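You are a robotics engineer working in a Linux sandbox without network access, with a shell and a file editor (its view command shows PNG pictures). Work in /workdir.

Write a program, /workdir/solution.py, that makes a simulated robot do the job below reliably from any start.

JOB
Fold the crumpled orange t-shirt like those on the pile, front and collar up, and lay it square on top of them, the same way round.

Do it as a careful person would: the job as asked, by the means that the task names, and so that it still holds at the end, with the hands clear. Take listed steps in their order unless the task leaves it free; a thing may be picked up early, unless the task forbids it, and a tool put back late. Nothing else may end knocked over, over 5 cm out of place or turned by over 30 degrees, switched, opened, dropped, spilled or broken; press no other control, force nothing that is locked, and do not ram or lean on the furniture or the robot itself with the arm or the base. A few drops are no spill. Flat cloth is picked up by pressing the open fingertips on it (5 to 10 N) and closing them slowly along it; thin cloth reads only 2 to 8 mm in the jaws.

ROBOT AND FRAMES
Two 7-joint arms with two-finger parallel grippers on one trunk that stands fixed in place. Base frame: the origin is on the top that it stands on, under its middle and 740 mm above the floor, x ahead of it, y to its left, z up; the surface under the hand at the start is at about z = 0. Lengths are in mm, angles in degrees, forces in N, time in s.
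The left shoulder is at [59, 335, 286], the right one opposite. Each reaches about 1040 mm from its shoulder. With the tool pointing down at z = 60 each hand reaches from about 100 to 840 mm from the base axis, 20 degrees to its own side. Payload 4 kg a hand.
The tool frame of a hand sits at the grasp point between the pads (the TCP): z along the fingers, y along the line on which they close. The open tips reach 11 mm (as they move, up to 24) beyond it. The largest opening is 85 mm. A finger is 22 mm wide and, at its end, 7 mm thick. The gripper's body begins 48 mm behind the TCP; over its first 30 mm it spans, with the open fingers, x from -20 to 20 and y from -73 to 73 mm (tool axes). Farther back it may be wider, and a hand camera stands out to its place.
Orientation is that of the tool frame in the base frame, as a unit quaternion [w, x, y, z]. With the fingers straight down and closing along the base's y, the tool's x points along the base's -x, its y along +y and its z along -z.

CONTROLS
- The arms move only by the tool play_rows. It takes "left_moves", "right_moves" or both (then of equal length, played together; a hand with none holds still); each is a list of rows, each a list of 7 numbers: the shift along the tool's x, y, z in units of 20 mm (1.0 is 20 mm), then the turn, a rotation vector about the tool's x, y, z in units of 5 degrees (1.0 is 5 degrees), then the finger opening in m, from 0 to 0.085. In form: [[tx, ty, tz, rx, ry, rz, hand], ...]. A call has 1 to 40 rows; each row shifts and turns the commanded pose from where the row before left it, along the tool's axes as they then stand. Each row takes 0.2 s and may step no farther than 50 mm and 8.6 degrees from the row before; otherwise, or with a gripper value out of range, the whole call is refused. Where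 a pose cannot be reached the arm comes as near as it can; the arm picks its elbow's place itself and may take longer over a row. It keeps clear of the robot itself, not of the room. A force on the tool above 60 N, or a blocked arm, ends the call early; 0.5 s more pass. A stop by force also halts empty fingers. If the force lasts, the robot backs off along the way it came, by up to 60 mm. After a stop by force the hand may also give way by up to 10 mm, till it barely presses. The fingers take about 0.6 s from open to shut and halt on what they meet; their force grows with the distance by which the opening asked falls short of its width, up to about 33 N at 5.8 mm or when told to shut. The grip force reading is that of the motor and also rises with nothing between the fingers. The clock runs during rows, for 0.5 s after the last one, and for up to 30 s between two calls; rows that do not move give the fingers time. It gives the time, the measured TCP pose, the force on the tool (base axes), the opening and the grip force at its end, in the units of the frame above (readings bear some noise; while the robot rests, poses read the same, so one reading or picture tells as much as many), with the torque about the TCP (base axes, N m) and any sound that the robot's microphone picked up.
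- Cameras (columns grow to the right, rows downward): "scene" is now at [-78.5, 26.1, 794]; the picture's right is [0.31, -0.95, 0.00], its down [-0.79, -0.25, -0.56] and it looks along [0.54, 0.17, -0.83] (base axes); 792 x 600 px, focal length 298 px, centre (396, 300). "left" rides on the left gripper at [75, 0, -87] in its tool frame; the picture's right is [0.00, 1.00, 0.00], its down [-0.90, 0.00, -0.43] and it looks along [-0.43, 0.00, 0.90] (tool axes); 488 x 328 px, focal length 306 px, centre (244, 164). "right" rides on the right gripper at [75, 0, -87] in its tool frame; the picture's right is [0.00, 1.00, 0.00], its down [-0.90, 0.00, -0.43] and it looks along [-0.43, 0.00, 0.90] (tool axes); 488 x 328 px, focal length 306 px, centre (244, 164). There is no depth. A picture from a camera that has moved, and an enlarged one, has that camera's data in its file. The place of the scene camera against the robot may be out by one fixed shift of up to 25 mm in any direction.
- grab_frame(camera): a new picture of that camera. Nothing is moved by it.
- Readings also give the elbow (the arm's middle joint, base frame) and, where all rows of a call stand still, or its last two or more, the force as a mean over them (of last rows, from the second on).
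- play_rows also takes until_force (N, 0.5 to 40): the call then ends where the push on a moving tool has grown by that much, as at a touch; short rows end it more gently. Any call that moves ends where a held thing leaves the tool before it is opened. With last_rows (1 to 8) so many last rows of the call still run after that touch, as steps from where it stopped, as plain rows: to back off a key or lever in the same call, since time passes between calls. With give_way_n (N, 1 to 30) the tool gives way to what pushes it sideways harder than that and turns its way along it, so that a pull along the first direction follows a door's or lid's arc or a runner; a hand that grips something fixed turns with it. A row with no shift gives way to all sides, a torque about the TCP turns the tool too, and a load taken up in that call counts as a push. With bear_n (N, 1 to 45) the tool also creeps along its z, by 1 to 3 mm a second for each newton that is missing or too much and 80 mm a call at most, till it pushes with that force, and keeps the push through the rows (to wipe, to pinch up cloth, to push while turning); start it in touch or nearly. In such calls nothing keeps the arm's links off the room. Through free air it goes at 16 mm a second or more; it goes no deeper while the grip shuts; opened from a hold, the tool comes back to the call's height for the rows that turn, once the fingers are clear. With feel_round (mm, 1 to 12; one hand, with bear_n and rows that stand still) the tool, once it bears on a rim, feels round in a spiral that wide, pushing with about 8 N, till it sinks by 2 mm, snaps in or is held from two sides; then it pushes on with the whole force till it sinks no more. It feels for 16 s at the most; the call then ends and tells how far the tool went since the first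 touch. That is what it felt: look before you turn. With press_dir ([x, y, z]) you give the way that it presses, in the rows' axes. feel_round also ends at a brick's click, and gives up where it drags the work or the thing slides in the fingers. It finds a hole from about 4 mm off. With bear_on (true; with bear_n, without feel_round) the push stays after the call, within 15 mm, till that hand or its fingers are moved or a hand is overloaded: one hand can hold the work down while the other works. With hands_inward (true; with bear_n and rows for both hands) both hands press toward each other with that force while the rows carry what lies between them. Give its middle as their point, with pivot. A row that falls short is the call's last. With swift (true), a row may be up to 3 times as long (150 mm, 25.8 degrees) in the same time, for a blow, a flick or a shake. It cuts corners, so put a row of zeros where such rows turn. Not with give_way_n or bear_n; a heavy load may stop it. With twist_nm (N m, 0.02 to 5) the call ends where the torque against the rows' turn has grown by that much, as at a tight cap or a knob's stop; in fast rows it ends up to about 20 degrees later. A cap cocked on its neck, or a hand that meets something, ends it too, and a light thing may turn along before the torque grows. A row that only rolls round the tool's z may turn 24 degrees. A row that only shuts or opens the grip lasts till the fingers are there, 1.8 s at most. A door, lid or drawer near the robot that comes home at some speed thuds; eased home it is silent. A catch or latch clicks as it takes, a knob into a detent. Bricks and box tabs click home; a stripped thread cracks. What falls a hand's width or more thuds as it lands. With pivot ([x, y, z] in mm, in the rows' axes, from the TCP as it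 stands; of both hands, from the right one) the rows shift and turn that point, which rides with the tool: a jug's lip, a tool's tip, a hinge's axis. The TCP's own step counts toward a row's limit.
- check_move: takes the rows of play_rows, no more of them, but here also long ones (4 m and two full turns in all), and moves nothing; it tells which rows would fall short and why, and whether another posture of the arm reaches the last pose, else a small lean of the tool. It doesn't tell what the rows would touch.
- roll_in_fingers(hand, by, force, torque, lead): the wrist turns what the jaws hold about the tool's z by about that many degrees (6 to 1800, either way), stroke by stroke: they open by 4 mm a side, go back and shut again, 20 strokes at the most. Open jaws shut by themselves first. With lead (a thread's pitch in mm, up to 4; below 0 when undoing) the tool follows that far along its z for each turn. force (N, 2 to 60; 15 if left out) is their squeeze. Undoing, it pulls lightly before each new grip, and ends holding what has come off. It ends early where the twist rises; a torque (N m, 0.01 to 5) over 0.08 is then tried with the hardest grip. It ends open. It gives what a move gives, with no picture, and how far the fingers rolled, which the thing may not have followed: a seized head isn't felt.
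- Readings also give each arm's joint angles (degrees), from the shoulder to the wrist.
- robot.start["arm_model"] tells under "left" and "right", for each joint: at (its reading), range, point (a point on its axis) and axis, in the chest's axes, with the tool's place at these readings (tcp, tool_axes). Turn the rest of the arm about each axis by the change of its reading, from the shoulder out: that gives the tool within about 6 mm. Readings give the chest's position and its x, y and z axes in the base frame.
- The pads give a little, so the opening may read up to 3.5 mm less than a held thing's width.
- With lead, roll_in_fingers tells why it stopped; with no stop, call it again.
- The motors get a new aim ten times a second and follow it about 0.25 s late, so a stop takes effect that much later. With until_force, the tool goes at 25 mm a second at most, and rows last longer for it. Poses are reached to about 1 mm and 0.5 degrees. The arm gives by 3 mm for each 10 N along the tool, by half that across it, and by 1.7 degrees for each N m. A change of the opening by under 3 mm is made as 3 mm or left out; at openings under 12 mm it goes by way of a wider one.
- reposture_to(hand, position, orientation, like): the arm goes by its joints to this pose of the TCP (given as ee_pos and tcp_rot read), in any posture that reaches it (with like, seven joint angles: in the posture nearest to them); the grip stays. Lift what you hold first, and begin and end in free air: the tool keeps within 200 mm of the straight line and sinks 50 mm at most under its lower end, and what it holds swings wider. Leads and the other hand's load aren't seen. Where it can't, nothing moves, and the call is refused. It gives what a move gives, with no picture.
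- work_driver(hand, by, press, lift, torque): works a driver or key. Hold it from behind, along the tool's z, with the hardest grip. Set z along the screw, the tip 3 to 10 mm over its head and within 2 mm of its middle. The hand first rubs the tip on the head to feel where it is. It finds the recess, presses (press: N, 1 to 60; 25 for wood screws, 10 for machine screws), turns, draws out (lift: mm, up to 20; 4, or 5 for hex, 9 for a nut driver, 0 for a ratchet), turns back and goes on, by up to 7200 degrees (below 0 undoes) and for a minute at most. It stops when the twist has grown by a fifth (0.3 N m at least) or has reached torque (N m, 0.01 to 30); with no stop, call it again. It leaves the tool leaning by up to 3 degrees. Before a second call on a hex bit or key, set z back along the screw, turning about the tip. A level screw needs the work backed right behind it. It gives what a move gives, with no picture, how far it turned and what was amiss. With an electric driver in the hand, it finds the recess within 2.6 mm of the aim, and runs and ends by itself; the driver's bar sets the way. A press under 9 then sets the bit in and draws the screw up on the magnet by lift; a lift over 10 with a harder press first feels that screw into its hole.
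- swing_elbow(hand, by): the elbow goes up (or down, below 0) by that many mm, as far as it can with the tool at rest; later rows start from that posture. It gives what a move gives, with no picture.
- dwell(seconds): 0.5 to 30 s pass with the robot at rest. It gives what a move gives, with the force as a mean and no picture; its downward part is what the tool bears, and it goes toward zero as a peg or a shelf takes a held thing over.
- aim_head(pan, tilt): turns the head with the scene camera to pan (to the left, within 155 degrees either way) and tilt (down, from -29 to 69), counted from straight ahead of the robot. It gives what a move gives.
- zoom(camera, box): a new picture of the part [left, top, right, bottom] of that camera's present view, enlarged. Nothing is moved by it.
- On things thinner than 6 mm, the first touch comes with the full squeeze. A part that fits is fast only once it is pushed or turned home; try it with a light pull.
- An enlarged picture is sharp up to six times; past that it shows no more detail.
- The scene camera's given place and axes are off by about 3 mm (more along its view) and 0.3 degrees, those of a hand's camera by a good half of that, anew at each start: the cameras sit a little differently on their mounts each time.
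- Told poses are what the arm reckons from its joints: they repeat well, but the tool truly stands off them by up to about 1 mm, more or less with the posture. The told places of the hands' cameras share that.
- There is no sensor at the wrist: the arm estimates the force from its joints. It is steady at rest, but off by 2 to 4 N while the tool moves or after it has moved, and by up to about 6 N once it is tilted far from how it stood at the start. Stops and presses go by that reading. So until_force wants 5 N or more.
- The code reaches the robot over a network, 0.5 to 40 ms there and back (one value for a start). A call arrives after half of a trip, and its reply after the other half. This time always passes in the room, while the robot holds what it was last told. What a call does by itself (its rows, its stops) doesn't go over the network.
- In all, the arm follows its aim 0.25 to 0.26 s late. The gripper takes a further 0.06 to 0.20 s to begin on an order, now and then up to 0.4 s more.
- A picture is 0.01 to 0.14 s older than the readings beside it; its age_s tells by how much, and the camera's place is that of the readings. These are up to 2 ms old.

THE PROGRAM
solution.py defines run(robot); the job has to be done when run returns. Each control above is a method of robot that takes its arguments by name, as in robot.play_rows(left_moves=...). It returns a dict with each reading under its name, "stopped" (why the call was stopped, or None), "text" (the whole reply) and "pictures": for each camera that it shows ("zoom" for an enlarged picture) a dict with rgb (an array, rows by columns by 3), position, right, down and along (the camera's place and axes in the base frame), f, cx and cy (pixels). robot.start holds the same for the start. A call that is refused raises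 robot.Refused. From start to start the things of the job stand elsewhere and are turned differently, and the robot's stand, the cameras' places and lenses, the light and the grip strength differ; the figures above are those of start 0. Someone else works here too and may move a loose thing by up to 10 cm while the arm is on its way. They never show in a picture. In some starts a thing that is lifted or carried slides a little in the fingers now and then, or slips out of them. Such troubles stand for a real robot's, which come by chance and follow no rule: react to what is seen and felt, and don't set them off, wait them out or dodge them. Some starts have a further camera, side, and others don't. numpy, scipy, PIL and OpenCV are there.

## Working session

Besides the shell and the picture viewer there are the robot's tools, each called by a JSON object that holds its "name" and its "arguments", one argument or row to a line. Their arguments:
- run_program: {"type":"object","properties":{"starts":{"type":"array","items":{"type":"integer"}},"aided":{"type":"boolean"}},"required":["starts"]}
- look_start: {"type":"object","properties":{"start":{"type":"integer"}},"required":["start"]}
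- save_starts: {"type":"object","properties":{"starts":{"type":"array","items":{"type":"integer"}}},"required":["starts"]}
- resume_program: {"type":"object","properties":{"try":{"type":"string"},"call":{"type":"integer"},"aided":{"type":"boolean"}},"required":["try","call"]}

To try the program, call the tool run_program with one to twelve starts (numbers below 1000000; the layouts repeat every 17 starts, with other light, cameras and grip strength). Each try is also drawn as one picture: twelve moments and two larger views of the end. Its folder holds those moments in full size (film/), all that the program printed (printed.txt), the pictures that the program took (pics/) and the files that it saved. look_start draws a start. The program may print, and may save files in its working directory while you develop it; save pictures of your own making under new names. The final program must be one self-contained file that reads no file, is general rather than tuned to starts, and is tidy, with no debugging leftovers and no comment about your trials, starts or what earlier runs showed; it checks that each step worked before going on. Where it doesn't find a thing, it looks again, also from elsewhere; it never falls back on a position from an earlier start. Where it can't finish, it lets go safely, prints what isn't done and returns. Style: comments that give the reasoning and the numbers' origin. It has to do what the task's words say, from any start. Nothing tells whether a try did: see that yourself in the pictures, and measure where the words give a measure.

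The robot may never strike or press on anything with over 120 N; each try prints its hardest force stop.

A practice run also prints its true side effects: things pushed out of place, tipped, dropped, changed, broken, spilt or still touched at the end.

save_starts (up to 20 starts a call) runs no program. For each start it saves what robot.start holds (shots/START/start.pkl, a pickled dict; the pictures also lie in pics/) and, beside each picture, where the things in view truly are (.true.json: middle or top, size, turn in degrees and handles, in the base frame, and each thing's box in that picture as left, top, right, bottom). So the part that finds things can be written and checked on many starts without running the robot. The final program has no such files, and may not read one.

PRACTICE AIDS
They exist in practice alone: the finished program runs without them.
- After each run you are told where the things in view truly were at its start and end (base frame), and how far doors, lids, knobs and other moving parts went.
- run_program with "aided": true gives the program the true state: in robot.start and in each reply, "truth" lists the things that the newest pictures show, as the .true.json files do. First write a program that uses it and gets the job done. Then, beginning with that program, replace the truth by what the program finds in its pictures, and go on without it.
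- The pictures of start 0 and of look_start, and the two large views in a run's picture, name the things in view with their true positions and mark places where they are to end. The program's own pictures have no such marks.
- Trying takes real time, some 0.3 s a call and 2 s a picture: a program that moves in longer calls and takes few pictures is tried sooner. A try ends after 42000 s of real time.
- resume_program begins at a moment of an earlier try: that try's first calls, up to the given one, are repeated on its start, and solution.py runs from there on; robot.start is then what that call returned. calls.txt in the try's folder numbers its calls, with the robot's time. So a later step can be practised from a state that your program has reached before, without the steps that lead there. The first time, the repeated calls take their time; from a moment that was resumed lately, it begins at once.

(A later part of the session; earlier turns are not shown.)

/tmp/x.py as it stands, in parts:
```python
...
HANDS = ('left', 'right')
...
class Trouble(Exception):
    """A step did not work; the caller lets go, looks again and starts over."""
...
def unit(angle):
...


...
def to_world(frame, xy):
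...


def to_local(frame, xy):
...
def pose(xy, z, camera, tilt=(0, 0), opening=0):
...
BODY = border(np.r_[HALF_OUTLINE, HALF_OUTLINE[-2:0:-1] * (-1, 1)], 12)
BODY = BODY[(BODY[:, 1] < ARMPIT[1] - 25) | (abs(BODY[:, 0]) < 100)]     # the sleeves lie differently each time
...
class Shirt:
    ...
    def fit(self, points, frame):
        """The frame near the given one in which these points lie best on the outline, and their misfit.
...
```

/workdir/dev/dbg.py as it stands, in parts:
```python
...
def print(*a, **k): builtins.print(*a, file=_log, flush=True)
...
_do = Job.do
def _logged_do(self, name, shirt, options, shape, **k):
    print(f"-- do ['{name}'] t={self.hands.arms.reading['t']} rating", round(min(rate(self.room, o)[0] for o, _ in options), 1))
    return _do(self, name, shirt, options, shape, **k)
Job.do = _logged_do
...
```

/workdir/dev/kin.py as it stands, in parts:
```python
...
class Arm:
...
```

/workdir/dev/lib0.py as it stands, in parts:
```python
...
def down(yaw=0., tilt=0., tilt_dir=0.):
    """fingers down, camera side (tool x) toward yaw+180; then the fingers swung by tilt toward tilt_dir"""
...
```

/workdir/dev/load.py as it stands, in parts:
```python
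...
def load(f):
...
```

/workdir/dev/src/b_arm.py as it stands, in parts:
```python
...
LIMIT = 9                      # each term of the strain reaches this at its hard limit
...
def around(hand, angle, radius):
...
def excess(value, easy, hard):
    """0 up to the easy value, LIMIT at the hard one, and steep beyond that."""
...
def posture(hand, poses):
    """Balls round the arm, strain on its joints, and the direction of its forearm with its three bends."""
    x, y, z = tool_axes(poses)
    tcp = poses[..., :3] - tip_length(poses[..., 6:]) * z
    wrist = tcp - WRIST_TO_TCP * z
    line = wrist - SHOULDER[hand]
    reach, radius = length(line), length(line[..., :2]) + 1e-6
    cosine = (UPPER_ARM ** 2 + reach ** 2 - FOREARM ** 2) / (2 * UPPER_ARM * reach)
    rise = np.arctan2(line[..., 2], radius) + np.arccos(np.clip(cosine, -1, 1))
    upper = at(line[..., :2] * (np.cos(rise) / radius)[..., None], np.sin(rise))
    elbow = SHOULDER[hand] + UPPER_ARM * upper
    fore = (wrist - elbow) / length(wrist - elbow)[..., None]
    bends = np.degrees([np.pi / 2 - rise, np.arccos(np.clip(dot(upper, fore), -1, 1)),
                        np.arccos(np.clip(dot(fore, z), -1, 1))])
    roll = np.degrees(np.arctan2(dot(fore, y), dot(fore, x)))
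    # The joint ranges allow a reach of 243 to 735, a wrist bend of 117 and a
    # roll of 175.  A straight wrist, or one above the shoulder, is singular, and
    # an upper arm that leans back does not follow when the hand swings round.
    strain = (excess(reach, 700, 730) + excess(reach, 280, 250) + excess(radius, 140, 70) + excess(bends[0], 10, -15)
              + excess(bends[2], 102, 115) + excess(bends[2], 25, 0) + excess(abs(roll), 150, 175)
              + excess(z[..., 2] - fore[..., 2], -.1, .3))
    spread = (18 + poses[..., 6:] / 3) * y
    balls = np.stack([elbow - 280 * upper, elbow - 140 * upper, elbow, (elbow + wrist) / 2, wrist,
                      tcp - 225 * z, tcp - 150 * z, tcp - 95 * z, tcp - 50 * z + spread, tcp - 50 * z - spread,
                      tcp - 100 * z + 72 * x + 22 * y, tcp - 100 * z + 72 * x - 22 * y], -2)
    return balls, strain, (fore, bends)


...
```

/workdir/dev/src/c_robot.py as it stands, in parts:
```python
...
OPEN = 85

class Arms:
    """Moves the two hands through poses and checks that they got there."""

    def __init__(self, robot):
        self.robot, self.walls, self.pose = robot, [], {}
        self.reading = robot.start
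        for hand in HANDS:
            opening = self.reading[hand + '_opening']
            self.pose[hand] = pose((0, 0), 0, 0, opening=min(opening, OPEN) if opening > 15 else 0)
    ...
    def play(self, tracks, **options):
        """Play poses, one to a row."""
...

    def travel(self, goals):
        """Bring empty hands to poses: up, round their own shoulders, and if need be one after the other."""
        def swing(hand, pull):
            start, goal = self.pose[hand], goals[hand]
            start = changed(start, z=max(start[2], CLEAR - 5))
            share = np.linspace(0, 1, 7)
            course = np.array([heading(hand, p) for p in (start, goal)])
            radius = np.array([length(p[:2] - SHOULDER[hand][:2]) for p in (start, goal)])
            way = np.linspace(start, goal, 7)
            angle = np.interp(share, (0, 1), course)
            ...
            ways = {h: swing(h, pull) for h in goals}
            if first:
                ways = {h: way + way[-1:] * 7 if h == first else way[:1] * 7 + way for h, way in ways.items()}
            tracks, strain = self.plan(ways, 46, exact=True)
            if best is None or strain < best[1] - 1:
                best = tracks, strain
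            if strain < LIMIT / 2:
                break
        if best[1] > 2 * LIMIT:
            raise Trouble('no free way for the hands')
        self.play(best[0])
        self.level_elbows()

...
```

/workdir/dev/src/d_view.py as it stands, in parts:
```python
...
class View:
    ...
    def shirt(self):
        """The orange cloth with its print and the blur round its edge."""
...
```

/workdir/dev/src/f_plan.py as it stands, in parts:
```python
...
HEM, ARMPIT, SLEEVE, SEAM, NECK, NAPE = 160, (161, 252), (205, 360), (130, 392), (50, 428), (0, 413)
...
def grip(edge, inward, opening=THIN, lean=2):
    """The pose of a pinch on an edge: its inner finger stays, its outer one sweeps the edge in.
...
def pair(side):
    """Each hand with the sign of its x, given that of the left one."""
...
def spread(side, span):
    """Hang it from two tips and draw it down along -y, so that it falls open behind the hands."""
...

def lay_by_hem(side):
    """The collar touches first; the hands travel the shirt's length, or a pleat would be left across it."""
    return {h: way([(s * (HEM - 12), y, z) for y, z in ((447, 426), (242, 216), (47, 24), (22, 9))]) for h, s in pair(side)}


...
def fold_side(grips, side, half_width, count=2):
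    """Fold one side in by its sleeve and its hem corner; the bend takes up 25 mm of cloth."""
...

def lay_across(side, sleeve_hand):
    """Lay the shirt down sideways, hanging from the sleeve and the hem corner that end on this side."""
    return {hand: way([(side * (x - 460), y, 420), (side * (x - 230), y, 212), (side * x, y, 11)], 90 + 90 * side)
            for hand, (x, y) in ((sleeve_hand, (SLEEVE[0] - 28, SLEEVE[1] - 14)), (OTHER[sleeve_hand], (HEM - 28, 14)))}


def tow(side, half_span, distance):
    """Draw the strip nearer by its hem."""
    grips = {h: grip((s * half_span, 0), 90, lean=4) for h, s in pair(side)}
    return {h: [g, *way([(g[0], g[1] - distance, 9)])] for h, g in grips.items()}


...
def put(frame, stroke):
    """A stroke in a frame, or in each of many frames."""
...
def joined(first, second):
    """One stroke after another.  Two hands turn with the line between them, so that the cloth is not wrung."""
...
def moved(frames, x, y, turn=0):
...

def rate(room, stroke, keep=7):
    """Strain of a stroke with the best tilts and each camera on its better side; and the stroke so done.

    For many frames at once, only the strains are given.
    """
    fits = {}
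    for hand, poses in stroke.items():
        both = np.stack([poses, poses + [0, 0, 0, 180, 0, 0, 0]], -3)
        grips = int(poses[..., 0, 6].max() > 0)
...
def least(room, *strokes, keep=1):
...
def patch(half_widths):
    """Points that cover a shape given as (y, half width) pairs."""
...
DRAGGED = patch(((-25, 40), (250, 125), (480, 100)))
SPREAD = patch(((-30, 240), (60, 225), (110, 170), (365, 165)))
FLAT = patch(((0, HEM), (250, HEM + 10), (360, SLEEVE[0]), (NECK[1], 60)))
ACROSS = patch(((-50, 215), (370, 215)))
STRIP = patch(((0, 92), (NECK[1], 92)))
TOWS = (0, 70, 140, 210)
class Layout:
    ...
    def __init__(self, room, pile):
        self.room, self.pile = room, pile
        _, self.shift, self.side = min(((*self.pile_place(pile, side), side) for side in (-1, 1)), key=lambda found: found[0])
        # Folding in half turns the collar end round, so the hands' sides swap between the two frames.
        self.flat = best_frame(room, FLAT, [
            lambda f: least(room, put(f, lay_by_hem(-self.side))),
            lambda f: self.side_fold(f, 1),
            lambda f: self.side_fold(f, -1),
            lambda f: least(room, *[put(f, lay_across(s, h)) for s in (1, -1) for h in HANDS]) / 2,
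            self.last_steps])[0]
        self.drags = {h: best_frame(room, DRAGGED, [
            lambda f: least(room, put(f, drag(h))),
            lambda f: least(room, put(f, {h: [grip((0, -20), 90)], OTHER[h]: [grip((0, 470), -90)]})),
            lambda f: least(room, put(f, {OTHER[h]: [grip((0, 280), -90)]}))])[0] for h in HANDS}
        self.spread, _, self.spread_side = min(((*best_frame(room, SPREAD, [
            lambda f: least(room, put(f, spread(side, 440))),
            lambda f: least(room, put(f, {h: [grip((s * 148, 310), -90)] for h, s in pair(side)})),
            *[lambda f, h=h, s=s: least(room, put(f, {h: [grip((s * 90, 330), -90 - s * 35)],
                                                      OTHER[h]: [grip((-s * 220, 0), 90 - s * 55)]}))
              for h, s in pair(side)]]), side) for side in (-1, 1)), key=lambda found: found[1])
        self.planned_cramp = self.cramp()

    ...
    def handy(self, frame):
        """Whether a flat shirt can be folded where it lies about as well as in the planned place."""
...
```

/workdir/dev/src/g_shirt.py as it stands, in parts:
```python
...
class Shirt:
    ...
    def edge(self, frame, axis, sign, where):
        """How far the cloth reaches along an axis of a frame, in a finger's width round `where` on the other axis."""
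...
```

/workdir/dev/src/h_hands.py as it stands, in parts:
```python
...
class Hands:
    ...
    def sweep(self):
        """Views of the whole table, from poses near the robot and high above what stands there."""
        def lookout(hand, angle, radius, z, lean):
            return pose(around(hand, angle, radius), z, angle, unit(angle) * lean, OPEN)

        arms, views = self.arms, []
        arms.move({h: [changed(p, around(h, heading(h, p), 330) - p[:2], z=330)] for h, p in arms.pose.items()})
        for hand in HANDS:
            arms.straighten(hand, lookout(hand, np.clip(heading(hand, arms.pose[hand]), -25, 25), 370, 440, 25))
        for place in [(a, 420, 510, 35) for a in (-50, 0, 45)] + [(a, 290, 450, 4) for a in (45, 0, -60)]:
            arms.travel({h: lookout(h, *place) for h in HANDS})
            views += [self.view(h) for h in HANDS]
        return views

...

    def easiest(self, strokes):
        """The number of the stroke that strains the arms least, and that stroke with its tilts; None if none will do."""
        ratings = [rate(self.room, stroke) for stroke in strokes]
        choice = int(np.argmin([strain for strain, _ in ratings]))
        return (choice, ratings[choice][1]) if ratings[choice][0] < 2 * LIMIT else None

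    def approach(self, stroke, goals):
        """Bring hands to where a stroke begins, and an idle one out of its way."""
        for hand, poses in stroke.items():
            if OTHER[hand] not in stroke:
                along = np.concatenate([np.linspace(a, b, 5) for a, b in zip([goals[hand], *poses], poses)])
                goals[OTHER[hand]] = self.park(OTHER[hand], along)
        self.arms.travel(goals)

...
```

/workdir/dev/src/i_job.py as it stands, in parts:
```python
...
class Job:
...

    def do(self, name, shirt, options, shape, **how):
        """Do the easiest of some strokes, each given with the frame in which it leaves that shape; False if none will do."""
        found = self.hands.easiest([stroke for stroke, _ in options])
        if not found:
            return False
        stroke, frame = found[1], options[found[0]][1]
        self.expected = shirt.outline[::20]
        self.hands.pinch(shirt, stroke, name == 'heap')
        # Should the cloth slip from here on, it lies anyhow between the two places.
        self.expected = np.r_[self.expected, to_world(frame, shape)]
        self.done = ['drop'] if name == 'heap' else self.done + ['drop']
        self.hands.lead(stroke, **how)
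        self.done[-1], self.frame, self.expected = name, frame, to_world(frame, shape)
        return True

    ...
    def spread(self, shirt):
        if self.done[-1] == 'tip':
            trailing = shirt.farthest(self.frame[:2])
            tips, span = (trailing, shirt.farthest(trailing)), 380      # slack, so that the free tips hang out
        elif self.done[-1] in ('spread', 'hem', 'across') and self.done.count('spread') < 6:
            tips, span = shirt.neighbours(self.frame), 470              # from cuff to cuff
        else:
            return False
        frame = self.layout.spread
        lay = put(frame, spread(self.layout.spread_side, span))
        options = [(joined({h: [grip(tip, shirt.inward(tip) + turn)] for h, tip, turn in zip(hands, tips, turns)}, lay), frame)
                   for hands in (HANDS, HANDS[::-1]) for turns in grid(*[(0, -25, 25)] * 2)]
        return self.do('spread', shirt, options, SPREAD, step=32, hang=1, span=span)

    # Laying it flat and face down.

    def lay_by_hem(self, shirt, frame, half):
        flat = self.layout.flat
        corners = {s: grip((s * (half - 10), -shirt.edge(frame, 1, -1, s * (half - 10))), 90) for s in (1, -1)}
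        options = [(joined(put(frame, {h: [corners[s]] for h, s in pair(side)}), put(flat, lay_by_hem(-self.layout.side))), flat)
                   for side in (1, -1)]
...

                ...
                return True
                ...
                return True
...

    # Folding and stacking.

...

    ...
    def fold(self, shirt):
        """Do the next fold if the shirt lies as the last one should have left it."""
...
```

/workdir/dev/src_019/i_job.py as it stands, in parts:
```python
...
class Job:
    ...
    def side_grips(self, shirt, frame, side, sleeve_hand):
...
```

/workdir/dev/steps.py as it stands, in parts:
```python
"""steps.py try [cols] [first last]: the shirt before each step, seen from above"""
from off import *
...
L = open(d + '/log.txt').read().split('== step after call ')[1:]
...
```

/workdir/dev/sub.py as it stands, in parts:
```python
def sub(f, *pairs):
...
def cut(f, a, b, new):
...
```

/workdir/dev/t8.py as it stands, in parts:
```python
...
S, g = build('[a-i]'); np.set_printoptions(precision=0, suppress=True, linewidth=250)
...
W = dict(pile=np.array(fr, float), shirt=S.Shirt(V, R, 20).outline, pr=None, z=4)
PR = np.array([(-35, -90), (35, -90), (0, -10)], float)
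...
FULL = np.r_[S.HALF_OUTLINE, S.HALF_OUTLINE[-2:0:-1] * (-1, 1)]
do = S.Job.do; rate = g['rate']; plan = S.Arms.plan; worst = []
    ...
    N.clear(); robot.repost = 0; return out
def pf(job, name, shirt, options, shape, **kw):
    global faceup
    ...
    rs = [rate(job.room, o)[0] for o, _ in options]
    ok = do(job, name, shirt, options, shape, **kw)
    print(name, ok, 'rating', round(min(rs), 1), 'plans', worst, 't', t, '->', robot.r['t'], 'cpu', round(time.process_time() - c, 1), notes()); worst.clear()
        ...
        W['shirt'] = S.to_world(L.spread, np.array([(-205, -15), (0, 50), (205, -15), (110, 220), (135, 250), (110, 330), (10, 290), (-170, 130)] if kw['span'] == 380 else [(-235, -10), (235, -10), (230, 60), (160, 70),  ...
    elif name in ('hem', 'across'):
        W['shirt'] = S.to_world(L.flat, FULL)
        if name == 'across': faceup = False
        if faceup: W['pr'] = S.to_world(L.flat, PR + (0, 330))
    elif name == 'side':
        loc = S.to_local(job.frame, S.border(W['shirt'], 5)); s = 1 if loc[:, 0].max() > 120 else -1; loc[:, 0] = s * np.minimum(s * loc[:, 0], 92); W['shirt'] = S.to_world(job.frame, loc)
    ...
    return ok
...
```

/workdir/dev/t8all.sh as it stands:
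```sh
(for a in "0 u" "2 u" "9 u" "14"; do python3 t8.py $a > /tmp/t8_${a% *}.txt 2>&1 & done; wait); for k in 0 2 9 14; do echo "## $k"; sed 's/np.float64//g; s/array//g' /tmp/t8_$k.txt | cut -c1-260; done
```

View /workdir/dev/m.png

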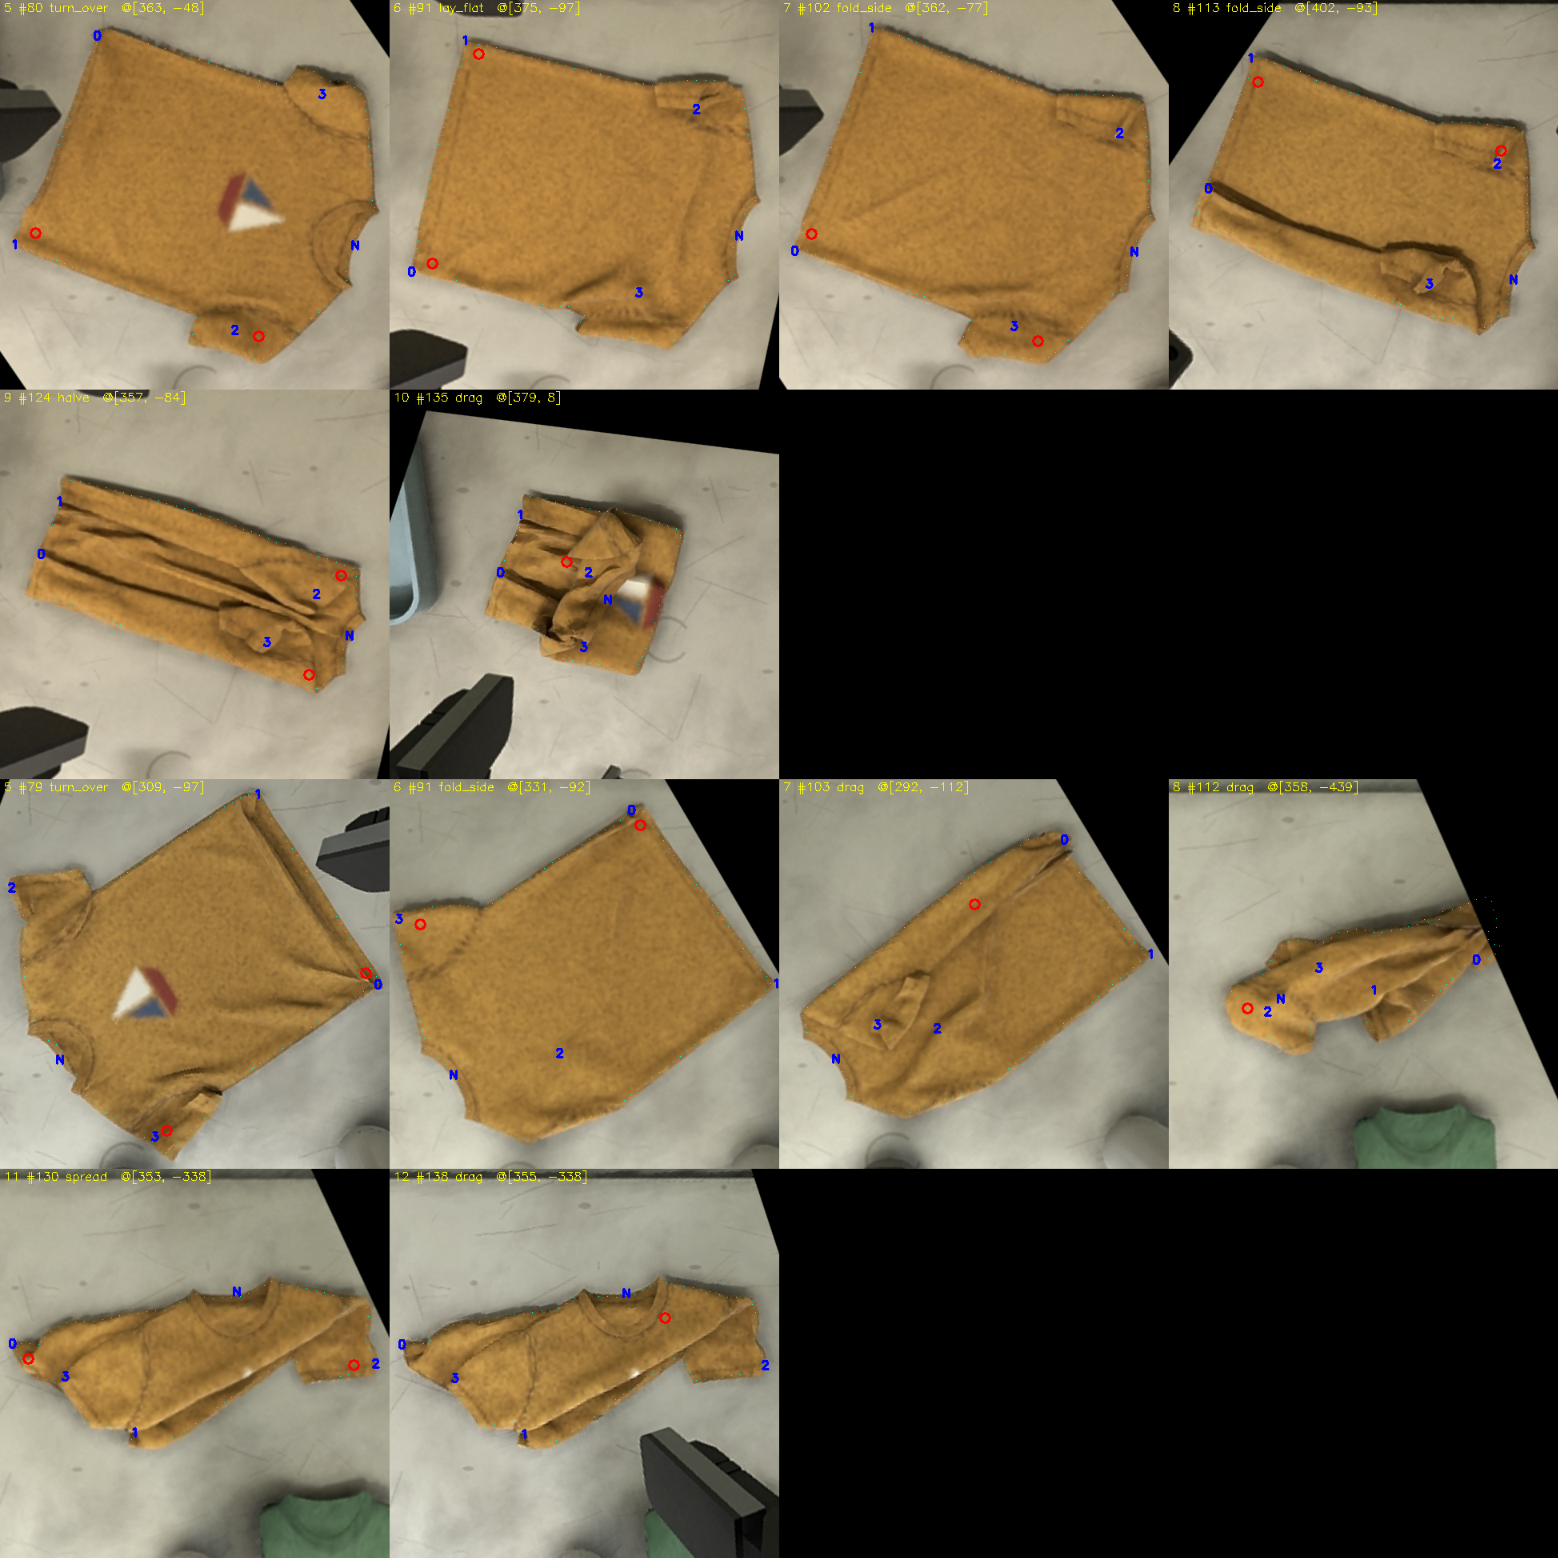

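```bash
cd /workdir/dev; awk '/== step after call 12[0-9]/,/== step after call 14/' ../runs/019_start19/log.txt | cut -c1-250 | head -40; python3 - <<'E'
import pickle
from kin import Arm
s = pickle.load(open('../shots/0/start.pkl', 'rb')); print(Arm(s, 'left').lim)
E
```

```text
== step after call 122 things [(array([466., 351.]), 675), (array([ 107., -555.]), 398)]
#123 [1798s t=245.3 cpu0.1] look_at10  [324,-67,500] F[1,1,0] o84.8 g0 q[7,24,-74,60,18,91,31] | [325,-267,421] F[-2,0,-1] o85.2 g0 q[77,-11,58,91,2,97,-141]
#124 pic left cpu0.0 own [[396, 122, 17], [467, 98, 21], [343, -245, 5], [279, -179, 13]] neck [288.0, -289.0, 2.0] open 0.5 top 32.0
squared [359. -90. 162.] [171. 425.] 14.117810872967084 False
-- do ['halve', 'fold'] rating 0.5 {'step': 32}
#125 [1801s t=249.6 cpu0.1] approach14  [238,-242,122] F[0,2,1] o38.8 g0 q[52,69,-65,51,52,93,101] | [371,-277,121] F[-1,-1,1] o38.8 g0 q[131,-40,109,124,38,51,-63]
#126 pic left cpu0.0 own [[396, 122, 17], [467, 98, 21], [343, -245, 5], [279, -179, 13]] neck [288.0, -289.0, 2.0] open 0.5 top 32.0
   aim left [ 236. -237.    3.  162.   -5.    8.   39.] moved 0
#127 pic right cpu0.0 own [[396, 122, 17], [467, 98, 21], [343, -245, 5], [279, -179, 13]] neck [288.0, -289.0, 2.0] open 0.5 top 32.0
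   aim right [ 369. -279.    3.  342.   -5.    8.   39.] moved -5
#128 [1809s t=251.1 cpu0.0] pinch4  [233,-259,26] F[-2,1,6] o38.8 g0 q[54,77,-64,50,57,86,100] | [365,-302,26] F[0,-1,5] o39.2 g1 q[138,-48,126,130,57,36,-72]
#129 [1832s t=252.8 cpu0.0] pinch6  [238,-241,28] F[0,-2,4] o2.4 g33 q[51,76,-64,56,57,84,99] | [371,-284,28] F[-1,-2,8] o3.2 g33 q[140,-49,126,129,56,36,-73]
#130 [1925s t=257.0 cpu0.0] perform17  [320,21,169] F[0,0,2] o2.4 g32 q[5,48,-79,105,50,72,86] | [455,-34,174] F[-2,0,0] o3.2 g33 q[175,-64,89,90,64,90,-105]
trouble: a move ended early: a hand fell short
#131 [1950s t=258.1 cpu0.0] let_go2  [320,22,119] F[0,0,4] o2.4 g33 q[7,52,-74,109,55,66,83] | [455,-34,119] F[-1,1,1] o2.8 g33 q[175,-69,92,95,69,86,-108]
#132 [1968s t=259.3 cpu0.0] let_go1  [320,22,118] F[-1,0,2] o39.2 g0 q[7,52,-74,109,56,66,83] | [455,-34,118] F[-1,1,1] o38.8 g0 q[175,-69,92,95,69,86,-108]
#133 [1975s t=260.3 cpu0.0] let_go2  [319,21,166] F[0,1,0] o39.2 g0 q[5,48,-79,105,50,72,86] | [455,-34,165] F[0,0,1] o38.8 g0 q[175,-65,90,92,65,89,-105]
== step after call 133 things [(array([467., 340.]), 683), (array([ 107., -555.]), 398)]
#134 [1977s t=262.2 cpu0.1] look_at6  [290,-7,260] F[0,0,0] o85.2 g0 q[-10,43,-98,108,46,65,91] | [384,-79,421] F[0,0,0] o85.2 g0 q[171,-30,88,78,43,104,-82]
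#135 pic right cpu0.0 own [[394, 121, 16], [471, 95, 22], [394, 4, 18], [295, 10, 24]] neck [358.0, -22.0, 37.0] open 0.29 top 77.0
#136 pic left cpu0.1 own [[394, 121, 16], [471, 95, 22], [394, 4, 18], [295, 10, 24]] neck [358.0, -22.0, 37.0] open 0.29 top 77.0
#137 pic left cpu0.0 own [[394, 121, 16], [471, 95, 22], [394, 4, 18], [295, 10, 24]] neck [358.0, -22.0, 37.0] open 0.29 top 77.0
#138 pic right cpu0.0 own [[394, 121, 16], [471, 95, 22], [394, 4, 18], [295, 10, 24]] neck [358.0, -22.0, 37.0] open 0.29 top 77.0
#139 pic right cpu0.0 own [[394, 121, 16], [471, 95, 22], [394, 4, 18], [295, 10, 24]] neck [358.0, -22.0, 37.0] open 0.29 top 77.0
squared [383.   9. 161.] [195. 214.] 21.20246101725195 True
side 1 [366. 132. 160.] 206.1749 [21. 23. 45. 50. 43. 37. 34. 31. 31. 31. 31. 31.]
side -1 [485.  86. 158.] 211.66342 [ 19.  24.  28.  39.  41.  45.  39. -11. -11. -11. -11. -11.]
-- do ['drag', 'drag_heap', 'unfold'] rating 0.1 {'step': 42, 'hang': 1}
#140 [1981s t=265.8 cpu0.1] approach13  [408,31,126] F[-1,0,2] o60.0 g0 q[10,42,-50,100,40,56,14] | [318,-399,360] F[-1,2,1] o85.2 g0 q[87,-43,42,112,39,96,-106]
#141 pic left cpu0.0 own [[394, 121, 16], [471, 95, 22], [394, 4, 18], [295, 10, 24]] neck [358.0, -22.0, 37.0] open 0.29 top 77.0
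   aim left [409.  32.  12. 270.   2.   0.  60.] moved 0
#142 [1992s t=267.2 cpu0.0] pinch4  [378,31,31] F[0,0,5] o60.4 g0 q[18,48,-40,109,49,41,2] | [318,-399,360] F[-1,2,0] o85.2 g0 q[87,-43,42,112,39,96,-106]
#143 [2022s t=269.2 cpu0.0] pinch7  [409,31,30] F[-3,1,8] o6.0 g13 q[16,50,-41,104,48,44,7] | [318,-399,360] F[-1,2,0] o85.2 g0 q[87,-43,42,112,39,96,-106]
#144 [2034s t=269.9 cpu0.0] pinch1  [409,31,30] F[-4,0,7] o6.0 g13 q[15,50,-41,104,48,44,7] | [318,-399,360] F[-1,2,0] o85.2 g0 q[87,-43,42,112,39,96,-106]
#145 [2102s t=273.8 cpu0.0] carry16  [154,47,516] F[0,1,1] o4.8 g33 q[-6,-14,-56,73,-11,103,67] | [318,-399,360] F[-1,2,0] o85.2 g0 q[87,-43,42,112,39,96,-106]
#146 [2192s t=277.9 cpu0.0] perform16  [560,-138,39] F[-2,0,6] o4.8 g33 q[31,73,-44,41,42,77,34] | [318,-399,360] F[-1,2,0] o85.2 g0 q[87,-43,42,112,39,96,-106]
#147 [2230s t=279.8 cpu0.0] release7  [591,-151,108] F[1,1,1] o15.6 g0 q[38,76,-42,15,41,93,45] | [319,-399,360] F[-1,1,1] o85.2 g0 q[87,-43,42,112,39,96,-106]
== step after call 147 things [(array([461., 347.]), 692), (array([ 112., -555.]), 393)]
[[-175.  175.]
 [-126.  126.]
 [-175.  175.]
 [   2.  145.]
 [-175.  175.]
 [-117.  117.]
 [-175.  175.]]
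```

```bash
cd /workdir/dev; python3 - <<'E'
from sub import *
sub('src/b_arm.py', "excess(reach, 280, 250)", "excess(reach, 292, 258)")
cut('src/f_plan.py', "def lay_across(side, sleeve_hand):", "def tow(", '''def take_hem(side, half=HEM, edges=(0, 0)):
    """Grips on the hem's corners; `edges` tells where its edge lies at either hand."""
    return {h: [grip((s * (half - 10), y), 90)] for (h, s), y in zip(pair(side), edges)}


''')
s = open('src/f_plan.py').read()
i, j = s.index('def take_hem('), s.index('def tow('); blk = s[i:j]; s = s[:i] + s[j:]; s = s.replace('def lay_by_hem(', blk + 'def lay_by_hem('); open('src/f_plan.py', 'w').write(s)
sub('src/f_plan.py', "ACROSS = patch(((-50, 215), (370, 215)))\n", "", "SPREAD = patch(((-30, 240), (60, 225), (110, 170), (365, 165)))", "SPREAD = patch(((-30, 240), (200, 230), (365, 170)))",
 "            lambda f: least(room, *[put(f, lay_across(s, h)) for s in (1, -1) for h in HANDS]) / 2,\n", "",
 "            lambda f: least(room, put(f, {h: [grip((s * 148, 310), -90)] for h, s in pair(side)})),\n",
 "            lambda f: least(room, put(moved(f, 0, 340, 180), take_hem(-side))),\n            lambda f: least(room, *[put(sideways(f, end), take_hem(s)) for end in (1, -1) for s in (1, -1)]),\n",
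 "def rate(room", '''def sideways(frames, end):
    """The shirt's own frame after it was spread by one side, with its hem toward this end of the x axis."""
    return moved(frames, end * 180, HEM - 28, end * 90)


def rate(room''')
cut('src/c_robot.py', "        if best[1] > 2 * LIMIT:\n            raise Trouble('no free way for the hands')", "        self.play(best[0])", '''        if best[1] > LIMIT and detour:
            self.travel({h: lookout(h, 0, 370, 300, 10) for h in HANDS}, False)
            return self.travel(goals, False)
        if best[1] > 2 * LIMIT:
            raise Trouble('no free way for the hands')
''')
sub('src/c_robot.py', "    def travel(self, goals):\n        \"\"\"Bring empty hands to poses: up, round their own shoulders, and if need be one after the other.\"\"\"",
 "    def travel(self, goals, detour=True):\n        \"\"\"Bring empty hands to poses: up and round their own shoulders, if need be one after the other or by a detour.\"\"\"",
 "class Arms:", '''def lookout(hand, angle, radius, z, lean):
    """An open hand that points and looks away from its shoulder."""
    return pose(around(hand, angle, radius), z, angle, unit(angle) * lean, OPEN)


class Arms:''')
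cut('src/h_hands.py', "        def lookout(hand, angle", "        arms, views = ", "")
cut('src/h_hands.py', "    def easiest(self", "    def approach(", '''    def easiest(self, strokes, limit=2 * LIMIT):
        """The number of the stroke that strains the arms least, and that stroke with its tilts; None if none will do."""
        ratings = [rate(self.room, stroke) for stroke in strokes]
        choice = int(np.argmin([strain for strain, _ in ratings]))
        return (choice, ratings[choice][1]) if ratings[choice][0] < limit else None

''')
sub('src/i_job.py', "def do(self, name, shirt, options, shape, **how):", "def do(self, name, shirt, options, shape, limit=2 * LIMIT, **how):", "self.hands.easiest([stroke for stroke, _ in options])", "self.hands.easiest([stroke for stroke, _ in options], limit)",
 "('spread', 'hem', 'across') and", "('spread', 'hem', 'turn') and")
cut('src/i_job.py', "    # Laying it flat and face down.", "    # Folding and stacking.", '''    # Laying it flat and face down.  Which face a lay by the hem leaves up depends on which corner the left hand
    # takes.  If the arms would have to cross for that, the shirt is first turned by spreading it from one side.

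    def hem_stroke(self, frame, side, *edges):
        return joined(put(frame, take_hem(side, *edges)), put(self.layout.flat, lay_by_hem(-self.layout.side)))

    def lay_by_hem(self, shirt, frame, half, side, limit):
        edges = [-shirt.edge(frame, 1, -1, s * (half - 10)) for _, s in pair(side)]
        return self.do('hem', shirt, [(self.hem_stroke(frame, side, half, edges), self.layout.flat)], FLAT, limit,
                       step=30, hang=1, span=2 * HEM - 24)

    def turn(self, shirt, frame, sides, corner):
        """Spread it from one of these sides, so that the left hand can then take the hem's corner on side `corner`."""
        options, place, side = [], self.layout.spread, self.layout.spread_side
        for held, (sleeve_hand, s) in ((held, sleeve) for held in sides for sleeve in pair(side)):
            stroke = joined(put(frame, shirt.side_grips(frame, held, sleeve_hand)), put(place, spread(side, 335)))
            # The side that is held ends on side s of the shirt's new frame.
            then = self.hem_stroke(sideways(place, -s), corner * held * s)
            options.append((rate(self.room, stroke)[0] + rate(self.room, then)[0], stroke))
        strain, stroke = min(options, key=lambda option: option[0])
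        return strain < 2 * LIMIT and self.do('turn', shirt, [(stroke, place)], SPREAD, step=32, hang=1, span=335)

    def flatten(self, shirt):
        """If the hem lies open, bring the shirt nearer to lying flat and face down; once it does, begin to fold."""
        hem = shirt.hem()
        if not hem or len(self.done) > 18:
            return False
        frame, misfit = shirt.fit(BODY, hem[0])
        laid = self.done[-1] == 'hem'
        if laid and misfit > 30:                   # it was not held by its true corners
            return False
        corner = self.layout.side if shirt.shows_print else -self.layout.side
        # A sleeve that is tucked under would show on the front.  It falls out when the shirt hangs from the other one.
        out = [s for s in (1, -1) if max(s * to_local(frame, shirt.outline)[:, 0]) > HEM + 12]
        tucked = len(out) < 2 and self.done.count('turn') < 3
        if misfit < 14 and not shirt.shows_print and not tucked and self.layout.handy(frame):
            if self.fold_side(shirt, frame, 1, self.pile.size[0] / 2):
                return True
        if not (laid and tucked) and self.lay_by_hem(shirt, *hem, corner, LIMIT if self.done[-1] == 'turn' else LIMIT / 2):
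            return True
        if misfit < 30 and any(self.turn(shirt, frame, sides, corner) for sides in (out or (1, -1), (1, -1))):
            return True
        return any(self.lay_by_hem(shirt, *hem, side, limit) for limit in (LIMIT, 2 * LIMIT) for side in (corner, -corner))

''')
sub('dbg.py', "def _logged_do(self, name, shirt, options, shape, **k):", "def _logged_do(self, name, shirt, options, shape, *a, **k):", "return _do(self, name, shirt, options, shape, **k)", "r = _do(self, name, shirt, options, shape, *a, **k)\n    if not r: print('   (too hard)')\n    return r")
sub('steps.py', """    do = re.search(r"-- do \\['(\\w+)'.*", blk)""", """    do = ([None] + list(re.finditer(r"-- do \\['(\\w+)'.*", blk)))[-1]""")
sub('t8.py', "def pf(job, name, shirt, options, shape, **kw):", "def pf(job, name, shirt, options, shape, *a, **kw):", "do(job, name, shirt, options, shape, **kw)", "do(job, name, shirt, options, shape, *a, **kw)",
"""    elif name in ('hem', 'across'):
        W['shirt'] = S.to_world(L.flat, FULL)
        if name == 'across': faceup = False
        if faceup: W['pr'] = S.to_world(L.flat, PR + (0, 330))
""", """    elif name in ('hem', 'turn'):
        st = options[0][0]; new = L.flat
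        if name == 'turn':
            hh = min(S.HANDS, key=lambda h: S.to_local(W['f'], st[h][0][:2])[1]); new = S.sideways(L.spread, np.sign(S.to_local(L.spread, st[hh][-1][:2])[0]))
        if 'f' in W and S.to_local(W['f'], st['left'][0][:2])[0] * S.to_local(new, st['left'][-1][:2])[0] < 0: faceup = not faceup
        W['shirt'] = S.to_world(new, FULL); W['f'] = new
        if faceup: W['pr'] = S.to_world(new, PR + (0, 330))
""")
E
WHY=12 bash t8all.sh | cut -c1-330 | grep -v "^   look \[[0-9.]*\]  wall [0-9]\{2,3\}(look_at) arm [0-9]\{2,3\}"
```

```text
## 0
{'frame': ([656., 484.,  46.]), 'size': ([195., 231.]), 'top': (35.0)} {'shift': ([0., 0.]), 'side': 1, 'flat': ([245.,  26., 324.]), 'drags': {'left': ([336., 565., 194.]), 'right': ([189.,  19., 306.])}, 'spread': ([175., 306., 250.]), 'spread_side': -1, 'pl
   look [0.2, 3.8, 4.5, 4.5, 4.5, 4.5, 4.5, 4.5, 4.5, 4.5, 4.5, 4.5, 4.5, 4.5, 4.5, 4.5, 4.5, 4.5, 4.5, 4.5, 2.4, 3.4, 3.4, 1.5, 0.0, 0.0, 0.0]  wall 89(sweep) arm 166(look_at) lim 11(sweepr6) err 0 repost 11
heap True rating 0.4 plans [0.0, 0.1, 0.2] t 65.2 -> 83.4 cpu 0.3  wall 178(approach) arm 176(approach) lim 15(carryl6) err 0 repost 0
tip True rating 0.4 plans [0.0, 0.6, 0.2] t 89.5 -> 106.9 cpu 0.3  wall 162(approach) arm 142(approach) lim 13(carryl6) err 0 repost 1
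spread True rating 0.4 plans [0.0, 0.0, 0.4] t 109.0 -> 124.2 cpu 0.5  wall 155(release) arm 136(approach) lim 9(releasel4) err 0 repost 0
spread True rating 1.0 plans [0.0, 0.1, 0.3] t 126.7 -> 144.0 cpu 0.5  wall 80(approach) arm 183(release) lim 8(pinchl4) err 0 repost 0
hem False rating 25.4 plans [] t 146.7 -> 146.7 cpu 0.0 
   look [] 
hem False rating 25.4 plans [] t 146.7 -> 146.7 cpu 0.0 
   look [] 
hem True rating 1.8 plans [0.0, 0.5, 0.9] t 146.7 -> 166.3 cpu 0.3  wall 104(approach) arm 104(lead) lim 10(leadl4) err 0 repost 1
hem True rating 2.0 plans [1.0, 0.5, 0.9] t 172.6 -> 201.8 cpu 0.5  wall 195(carry) arm 27(carry) lim 9(leadl4) err 0 repost 2
side True rating 0.0 plans [0.0, 0.0] t 217.1 -> 232.2 cpu 0.3  wall 191(approach) arm 175(approach) lim 22(approachl6) err 0 repost 1
side True rating 0.9 plans [0.0, 0.2] t 234.5 -> 249.0 cpu 0.3  wall 176(approach) arm 121(approach) lim 13(leadl4) err 0 repost 1
tow True rating 3.5 plans [2.2, 1.1] t 251.3 -> 262.6 cpu 0.3  wall 184(approach) arm 78(pinch) lim 9(releaser4) err 0 repost 0
   look [5.5, 0.3]  wall 192(look_at) arm 54(look_at) lim 17(look_atl6) err 0 repost 0
half True rating 3.6 plans [2.5, 0.3] t 265.7 -> 281.4 cpu 0.3  wall 198(lead) arm 43(approach) lim 0(leadl7) err 0 repost 1
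   look [0.2, 0.0]  wall 187(look_at) arm 45(look_at) lim 13(look_atr6) err 0 repost 2
   WHY approach 20.8 left row 25/34 [254. -24. 163.  -7.   8. -22.  58.] strain 0.6 (joints 0.4) reach 331 radius 277 bends [  9. 129.  20.] roll 36 up -0.17 wall 183
      right row 28/34 [259. -74. 168. -29. -45.  24.  56.] strain 3.9 (joints 3.9) reach 455 radius 446 bends [ 37. 105.  81.] roll -28 up 0.16 wall 659
      crowd 45.7 at 20
stack True rating 11.5 plans [20.8, 1.2, 0.7, 0.1, 0.1] t 292.4 -> 315.1 cpu 0.5  wall 172(lead) arm 80(approach) lim 3(pinchr4) err 0 repost 1
end 320.4 20.770287362 [655. 484.  46.]  wall 183(look_at) arm 164(look_at) lim 21(look_atl6) err 0 repost 1
## 2
{'frame': ([ 131., -553.,  -89.]), 'size': ([196., 232.]), 'top': (33.90317590935367)} {'shift': ([  0., 120.]), 'side': -1, 'flat': ([434., 110., 156.]), 'drags': {'left': ([434., 110., 184.]), 'right': ([ 455., -429.,   10.])}, 'spread': ([ 196., -156.,  284
   look [0.3, 3.8, 4.5, 4.5, 4.5, 4.5, 4.5, 4.5, 4.5, 4.5, 4.5, 4.5, 4.5, 4.5, 4.5, 4.5, 4.5, 4.5, 4.5, 4.5, 2.4, 3.4, 3.4, 1.0, 0.0, 0.1, 0.2]  wall 102(sweep) arm 183(look_at) lim 9(feelr4) err 0 repost 7
heap True rating 0.5 plans [0.0, 1.1, 0.1] t 50.2 -> 72.4 cpu 0.3  wall 121(approach) arm 150(approach) lim 11(pinchr4) err 0 repost 1
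tip True rating 0.2 plans [0.2, 1.3, 0.1] t 75.3 -> 90.3 cpu 0.3  wall 116(approach) arm 228(approach) lim 10(carryr6) err 0 repost 0
spread True rating 2.3 plans [0.0, 0.8, 1.5] t 93.2 -> 114.0 cpu 0.6  wall 59(carry) arm 225(release) lim 8(releaser4) err 0 repost 1
spread True rating 2.4 plans [3.3, 1.0, 0.8] t 116.5 -> 144.8 cpu 0.6  wall 49(stretch) arm 28(carry) lim 3(releaser4) err 0 repost 1
hem True rating 0.8 plans [0.0, 1.3, 0.9] t 157.7 -> 182.5 cpu 0.4  wall 39(release) arm 50(carry) lim 14(carryr6) err 0 repost 2
hem True rating 3.5 plans [3.9, 4.1, 1.0] t 185.2 -> 208.8 cpu 0.5  wall 71(approach) arm 13(carry) lim 10(carryr6) err 0 repost 1
   WHY look_at 33.7 left row 5/15 [ 333.   68.  281. -139.    4.   -8.   49.] strain 0.5 (joints 0.5) reach 461 radius 330 bends [  4. 104.  64.] roll -100 up -0.68 wall 285
      right row 0/15 [552.  65. 105. -21.  17.  -1.  21.] strain 0.1 (joints 0.0) reach 580 radius 564 bends [44. 77. 49.] roll -77 up -0.44 wall 45
      crowd 180.4 at 7
   WHY look_at 60.5 left row 6/11 [ 247.  -67.  537. -110.   21.  -25.   85.] strain 2.4 (joints 2.4) reach 590 radius 276 bends [-3. 74. 79.] roll -37 up -1.17 wall 369
      right row 6/11 [390. -88. 330.  -9.  13.  -0.  85.] strain 0.2 (joints 0.2) reach 502 radius 353 bends [ 6. 95. 69.] roll -55 up -0.78 wall 196
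      crowd 251.8 at 4
   look [33.7, 3.3, 60.5, 3.9]  wall 119(look_at) arm 53(look_at) lim 10(look_atl6) err 0 repost 2
side True rating 2.7 plans [0.4, 1.9] t 221.0 -> 231.9 cpu 0.3  wall 177(approach) arm 82(pinch) lim 7(leadr4) err 0 repost 0
   look [0.0, 0.0]  wall 204(look_at) arm 209(look_at) lim 14(look_atr6) err 0 repost 1
side True rating 0.3 plans [0.2, 0.1] t 239.3 -> 253.8 cpu 0.3  wall 49(pinch) arm 199(pinch) lim 17(releaser4) err 0 repost 1
half True rating 1.5 plans [0.8, 0.1] t 256.3 -> 271.4 cpu 0.3  wall 110(release) arm 35(pinch) lim 11(pinchr4) err 0 repost 1
push [  0. 120.] [0.0, 0.4, 0.1] 291.9  wall 127(look_at) arm 33(look_at) lim 7(pushr4) err 0 repost 2
stack True rating 2.8 plans [2.8, 0.7, 0.2, 0.3] t 294.2 -> 319.5 cpu 0.4  wall 59(lead) arm 40(carry) lim 14(approachr6) err 0 repost 2
push [   0. -124.] [0.0, 0.0, 0.0] 337.6  wall 84(approach) arm 120(look_at) lim 24(look_atr6) err 0 repost 2
end 339.7 24.463204985 [ 125. -555.  -89.]  wall 221(look_at) arm 154(look_at) lim 17(look_atr6) err 0 repost 0
## 9
{'frame': ([  82., -501.,  -89.]), 'size': ([196., 234.]), 'top': (31.628540659256778)} {'shift': ([  0., 200.]), 'side': -1, 'flat': ([364., 145., 170.]), 'drags': {'left': ([406.,  96., 184.]), 'right': ([ 441., -429.,   10.])}, 'spread': ([ 280., -275.,  34
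   look [0.3, 3.8, 4.5, 4.5, 4.5, 4.5, 4.5, 4.5, 4.5, 4.5, 4.5, 4.5, 4.5, 4.5, 4.5, 4.5, 4.5, 4.5, 4.5, 4.5, 2.4, 3.4, 3.4, 1.4, 0.5, 0.0, 0.0]  wall 96(look_at) arm 142(look_at) lim 11(sweepr6) err 0 repost 7
heap True rating 0.6 plans [0.7, 0.9, 0.1] t 50.6 -> 69.6 cpu 0.3  wall 114(approach) arm 121(approach) lim 13(carryr6) err 0 repost 0
tip True rating 0.2 plans [0.1, 1.1, 0.1] t 78.5 -> 93.5 cpu 0.3  wall 114(release) arm 243(carry) lim 10(carryr6) err 0 repost 0
spread True rating 3.4 plans [0.0, 3.5, 1.0] t 96.4 -> 112.0 cpu 0.5  wall 50(lead) arm 49(carry) lim 12(carryl6) err 0 repost 0
   look [-0.3]  wall 95(look_at) arm 95(look_at) lim 18(look_atl6) err 0 repost 1
   WHY approach 30.9 left row 31/37 [ 119. -245.  135. -213.   -8.  -30.   43.] strain 15.7 (joints 14.7) reach 443 radius 423 bends [ 30. 107.  21.] roll -176 up -0.12 wall 399
      right row 18/37 [512. -66. 205. 140.  28.  27.  60.] strain 20.3 (joints 20.3) reach 372 radius 328 bends [ 16. 121.  15.] roll 177 up -0.05 wall 84
      crowd 1.0 at 36
   WHY approach 79.1 left row 53/59 [ 119. -245.  135. -213.   -8.  -30.   43.] strain 14.5 (joints 13.4) reach 443 radius 423 bends [ 30. 107.  21.] roll -176 up -0.12 wall 399
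      right row 35/59 [461.   7.  98. 167.  38. -42.  39.] strain 3.8 (joints 3.8) reach 582 radius 582 bends [59. 76. 82.] roll 75 up 0.16 wall 151
      crowd 195.9 at 40
spread True rating 14.4 plans [7.7, 7.7, 30.9, 7.7, 7.7, 7.7, 7.7, 7.7, 79.1, 1.9, -0.1] t 117.7 -> 146.2 cpu 0.9  wall 32(stretch) arm 54(pinch) lim 0(carryl7) err 0 repost 2
   look [-2.5]  wall 62(look_at) arm 116(look_at) lim 0(look_atl7) err 137 repost 2
hem True rating 2.5 plans [0.0, 1.6, 0.5] t 156.3 -> 175.5 cpu 0.4  wall 49(release) arm 40(carry) lim 8(releasel4) err 0 repost 1
hem True rating 3.4 plans [1.9, 3.1, 0.7] t 178.2 -> 204.8 cpu 0.5  wall 76(approach) arm -49(lead) lim 1(carryr6) err 0 repost 2
side True rating 3.9 plans [0.4, 1.9] t 213.5 -> 227.6 cpu 0.3  wall 105(approach) arm 40(pinch) lim 7(pinchl4) err 0 repost 1
side True rating 0.3 plans [0.5, 0.0] t 229.9 -> 244.6 cpu 0.3  wall 38(pinch) arm 137(approach) lim 20(approachr6) err 0 repost 1
half True rating 0.8 plans [0.8, 0.1] t 246.9 -> 262.0 cpu 0.3  wall 76(release) arm 32(approach) lim 16(releasel4) err 0 repost 1
Trying again: the pile cannot be pushed from there
Trying again: the pile cannot be pushed from there
Trying again: the pile cannot be pushed from there
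   look [0.0, 0.3, 0.0, 0.8, 0.9, 0.0, 0.9, 0.9, 0.0, 0.9]  wall 96(look_at) arm 46(look_at) lim 15(look_atl6) err 0 repost 2
heap True rating 0.1 plans [1.1, 0.0, 0.1] t 292.9 -> 319.9 cpu 0.3  wall 71(approach) arm 251(carry) lim 14(carryr6) err 0 repost 2
tip True rating 0.2 plans [0.2, 1.1, 0.1] t 325.4 -> 342.6 cpu 0.3  wall 69(approach) arm 254(carry) lim 10(carryr6) err 0 repost 1
Not done: the shirt does not lie folded and square on the pile.
end 342.6 24.473826223 [  79. -505.  -89.] 
## 14
{'frame': ([619., 448.,  46.]), 'size': ([194., 230.]), 'top': (35.0)} {'shift': ([0., 0.]), 'side': 1, 'flat': ([245.,   5., 326.]), 'drags': {'left': ([266., 530., 204.]), 'right': ([154., -16., 306.])}, 'spread': ([175., 299., 240.]), 'spread_side': -1, 'pl
   look [0.1, 3.8, 4.5, 4.5, 4.5, 4.5, 4.5, 4.5, 4.5, 4.5, 4.5, 4.5, 4.5, 4.5, 4.5, 4.5, 4.5, 4.5, 4.5, 4.5, 2.4, 3.4, 3.4, 1.5, 0.0, 0.0, 0.0]  wall 89(sweep) arm 175(look_at) lim 11(sweepr6) err 0 repost 11
heap True rating 0.4 plans [0.0, 0.3, 0.2] t 65.2 -> 83.4 cpu 0.3  wall 152(release) arm 145(approach) lim 13(carryl6) err 0 repost 0
tip True rating 0.4 plans [0.0, 0.7, 0.2] t 86.5 -> 100.9 cpu 0.2  wall 152(release) arm 115(approach) lim 13(carryl6) err 0 repost 0
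spread True rating 0.6 plans [0.0, 0.1, 0.6] t 103.2 -> 118.8 cpu 0.5  wall 152(pinch) arm 120(release) lim 6(releasel4) err 0 repost 0
spread True rating 0.8 plans [0.0, 0.1, 0.2] t 121.3 -> 141.6 cpu 0.5  wall 134(approach) arm 167(release) lim 10(pinchl4) err 0 repost 1
hem False rating 21.8 plans [] t 144.3 -> 144.3 cpu 0.0 
   look [] 
hem False rating 21.8 plans [] t 144.3 -> 144.3 cpu 0.0 
   look [] 
hem True rating 2.1 plans [0.0, 0.8, 0.5] t 144.3 -> 164.1 cpu 0.4  wall 140(approach) arm 74(lead) lim 8(leadl4) err 0 repost 1
side True rating 0.0 plans [0.0, 0.0] t 170.4 -> 182.5 cpu 0.4  wall 207(approach) arm 179(approach) lim 21(approachl6) err 0 repost 0
side True rating 1.0 plans [0.0, 0.4] t 184.6 -> 196.1 cpu 0.3  wall 171(approach) arm 151(approach) lim 9(pinchl4) err 0 repost 0
tow True rating 2.8 plans [1.7, 0.8] t 201.2 -> 222.1 cpu 0.4  wall 185(approach) arm 23(release) lim 17(approachr4) err 0 repost 2
   WHY look_at 26.3 left row 10/21 [ 268.   62.  319. -142.    3.   -5.   85.] strain 2.1 (joints 1.4) reach 467 radius 307 bends [  0. 103.  72.] roll -92 up -0.78 wall 147
      right row 14/21 [279.  51. 503.  23.   7.  30.  85.] strain 2.3 (joints 2.3) reach 570 radius 285 bends [-3. 79. 76.] roll -28 up -1.09 wall 520
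      crowd 106.6 at 11
   look [0.8, 26.3, 3.0]  wall 172(look_at) arm 39(look_at) lim 7(look_atl6) err 0 repost 1
half True rating 2.7 plans [1.2, 0.5] t 232.1 -> 245.2 cpu 0.3  wall 187(approach) arm 76(pinch) lim 9(leadl4) err 0 repost 0
   look [2.9, 0.0]  wall 193(look_at) arm 38(look_at) lim 12(look_atr6) err 0 repost 2
   WHY approach 18.3 left row 20/32 [317. -23. 190.  -8.  16. -17.  61.] strain 0.1 (joints 0.0) reach 370 radius 307 bends [ 10. 122.  26.] roll 58 up -0.25 wall 184
      right row 25/32 [280. -73. 185. -35. -54.  20.  58.] strain 4.8 (joints 4.8) reach 511 radius 505 bends [44. 93. 93.] roll -39 up 0.19 wall 670
      crowd 90.3 at 17
stack True rating 5.4 plans [18.3, 1.0, 0.5, 0.3, 0.7] t 257.6 -> 280.1 cpu 0.5  wall 140(lead) arm 62(approach) lim 3(pinchr4) err 0 repost 1
end 288.8 18.876703278 [619. 448.  46.]  wall 159(look_at) arm 122(look_at) lim 12(look_atl6) err 0 repost 2
```

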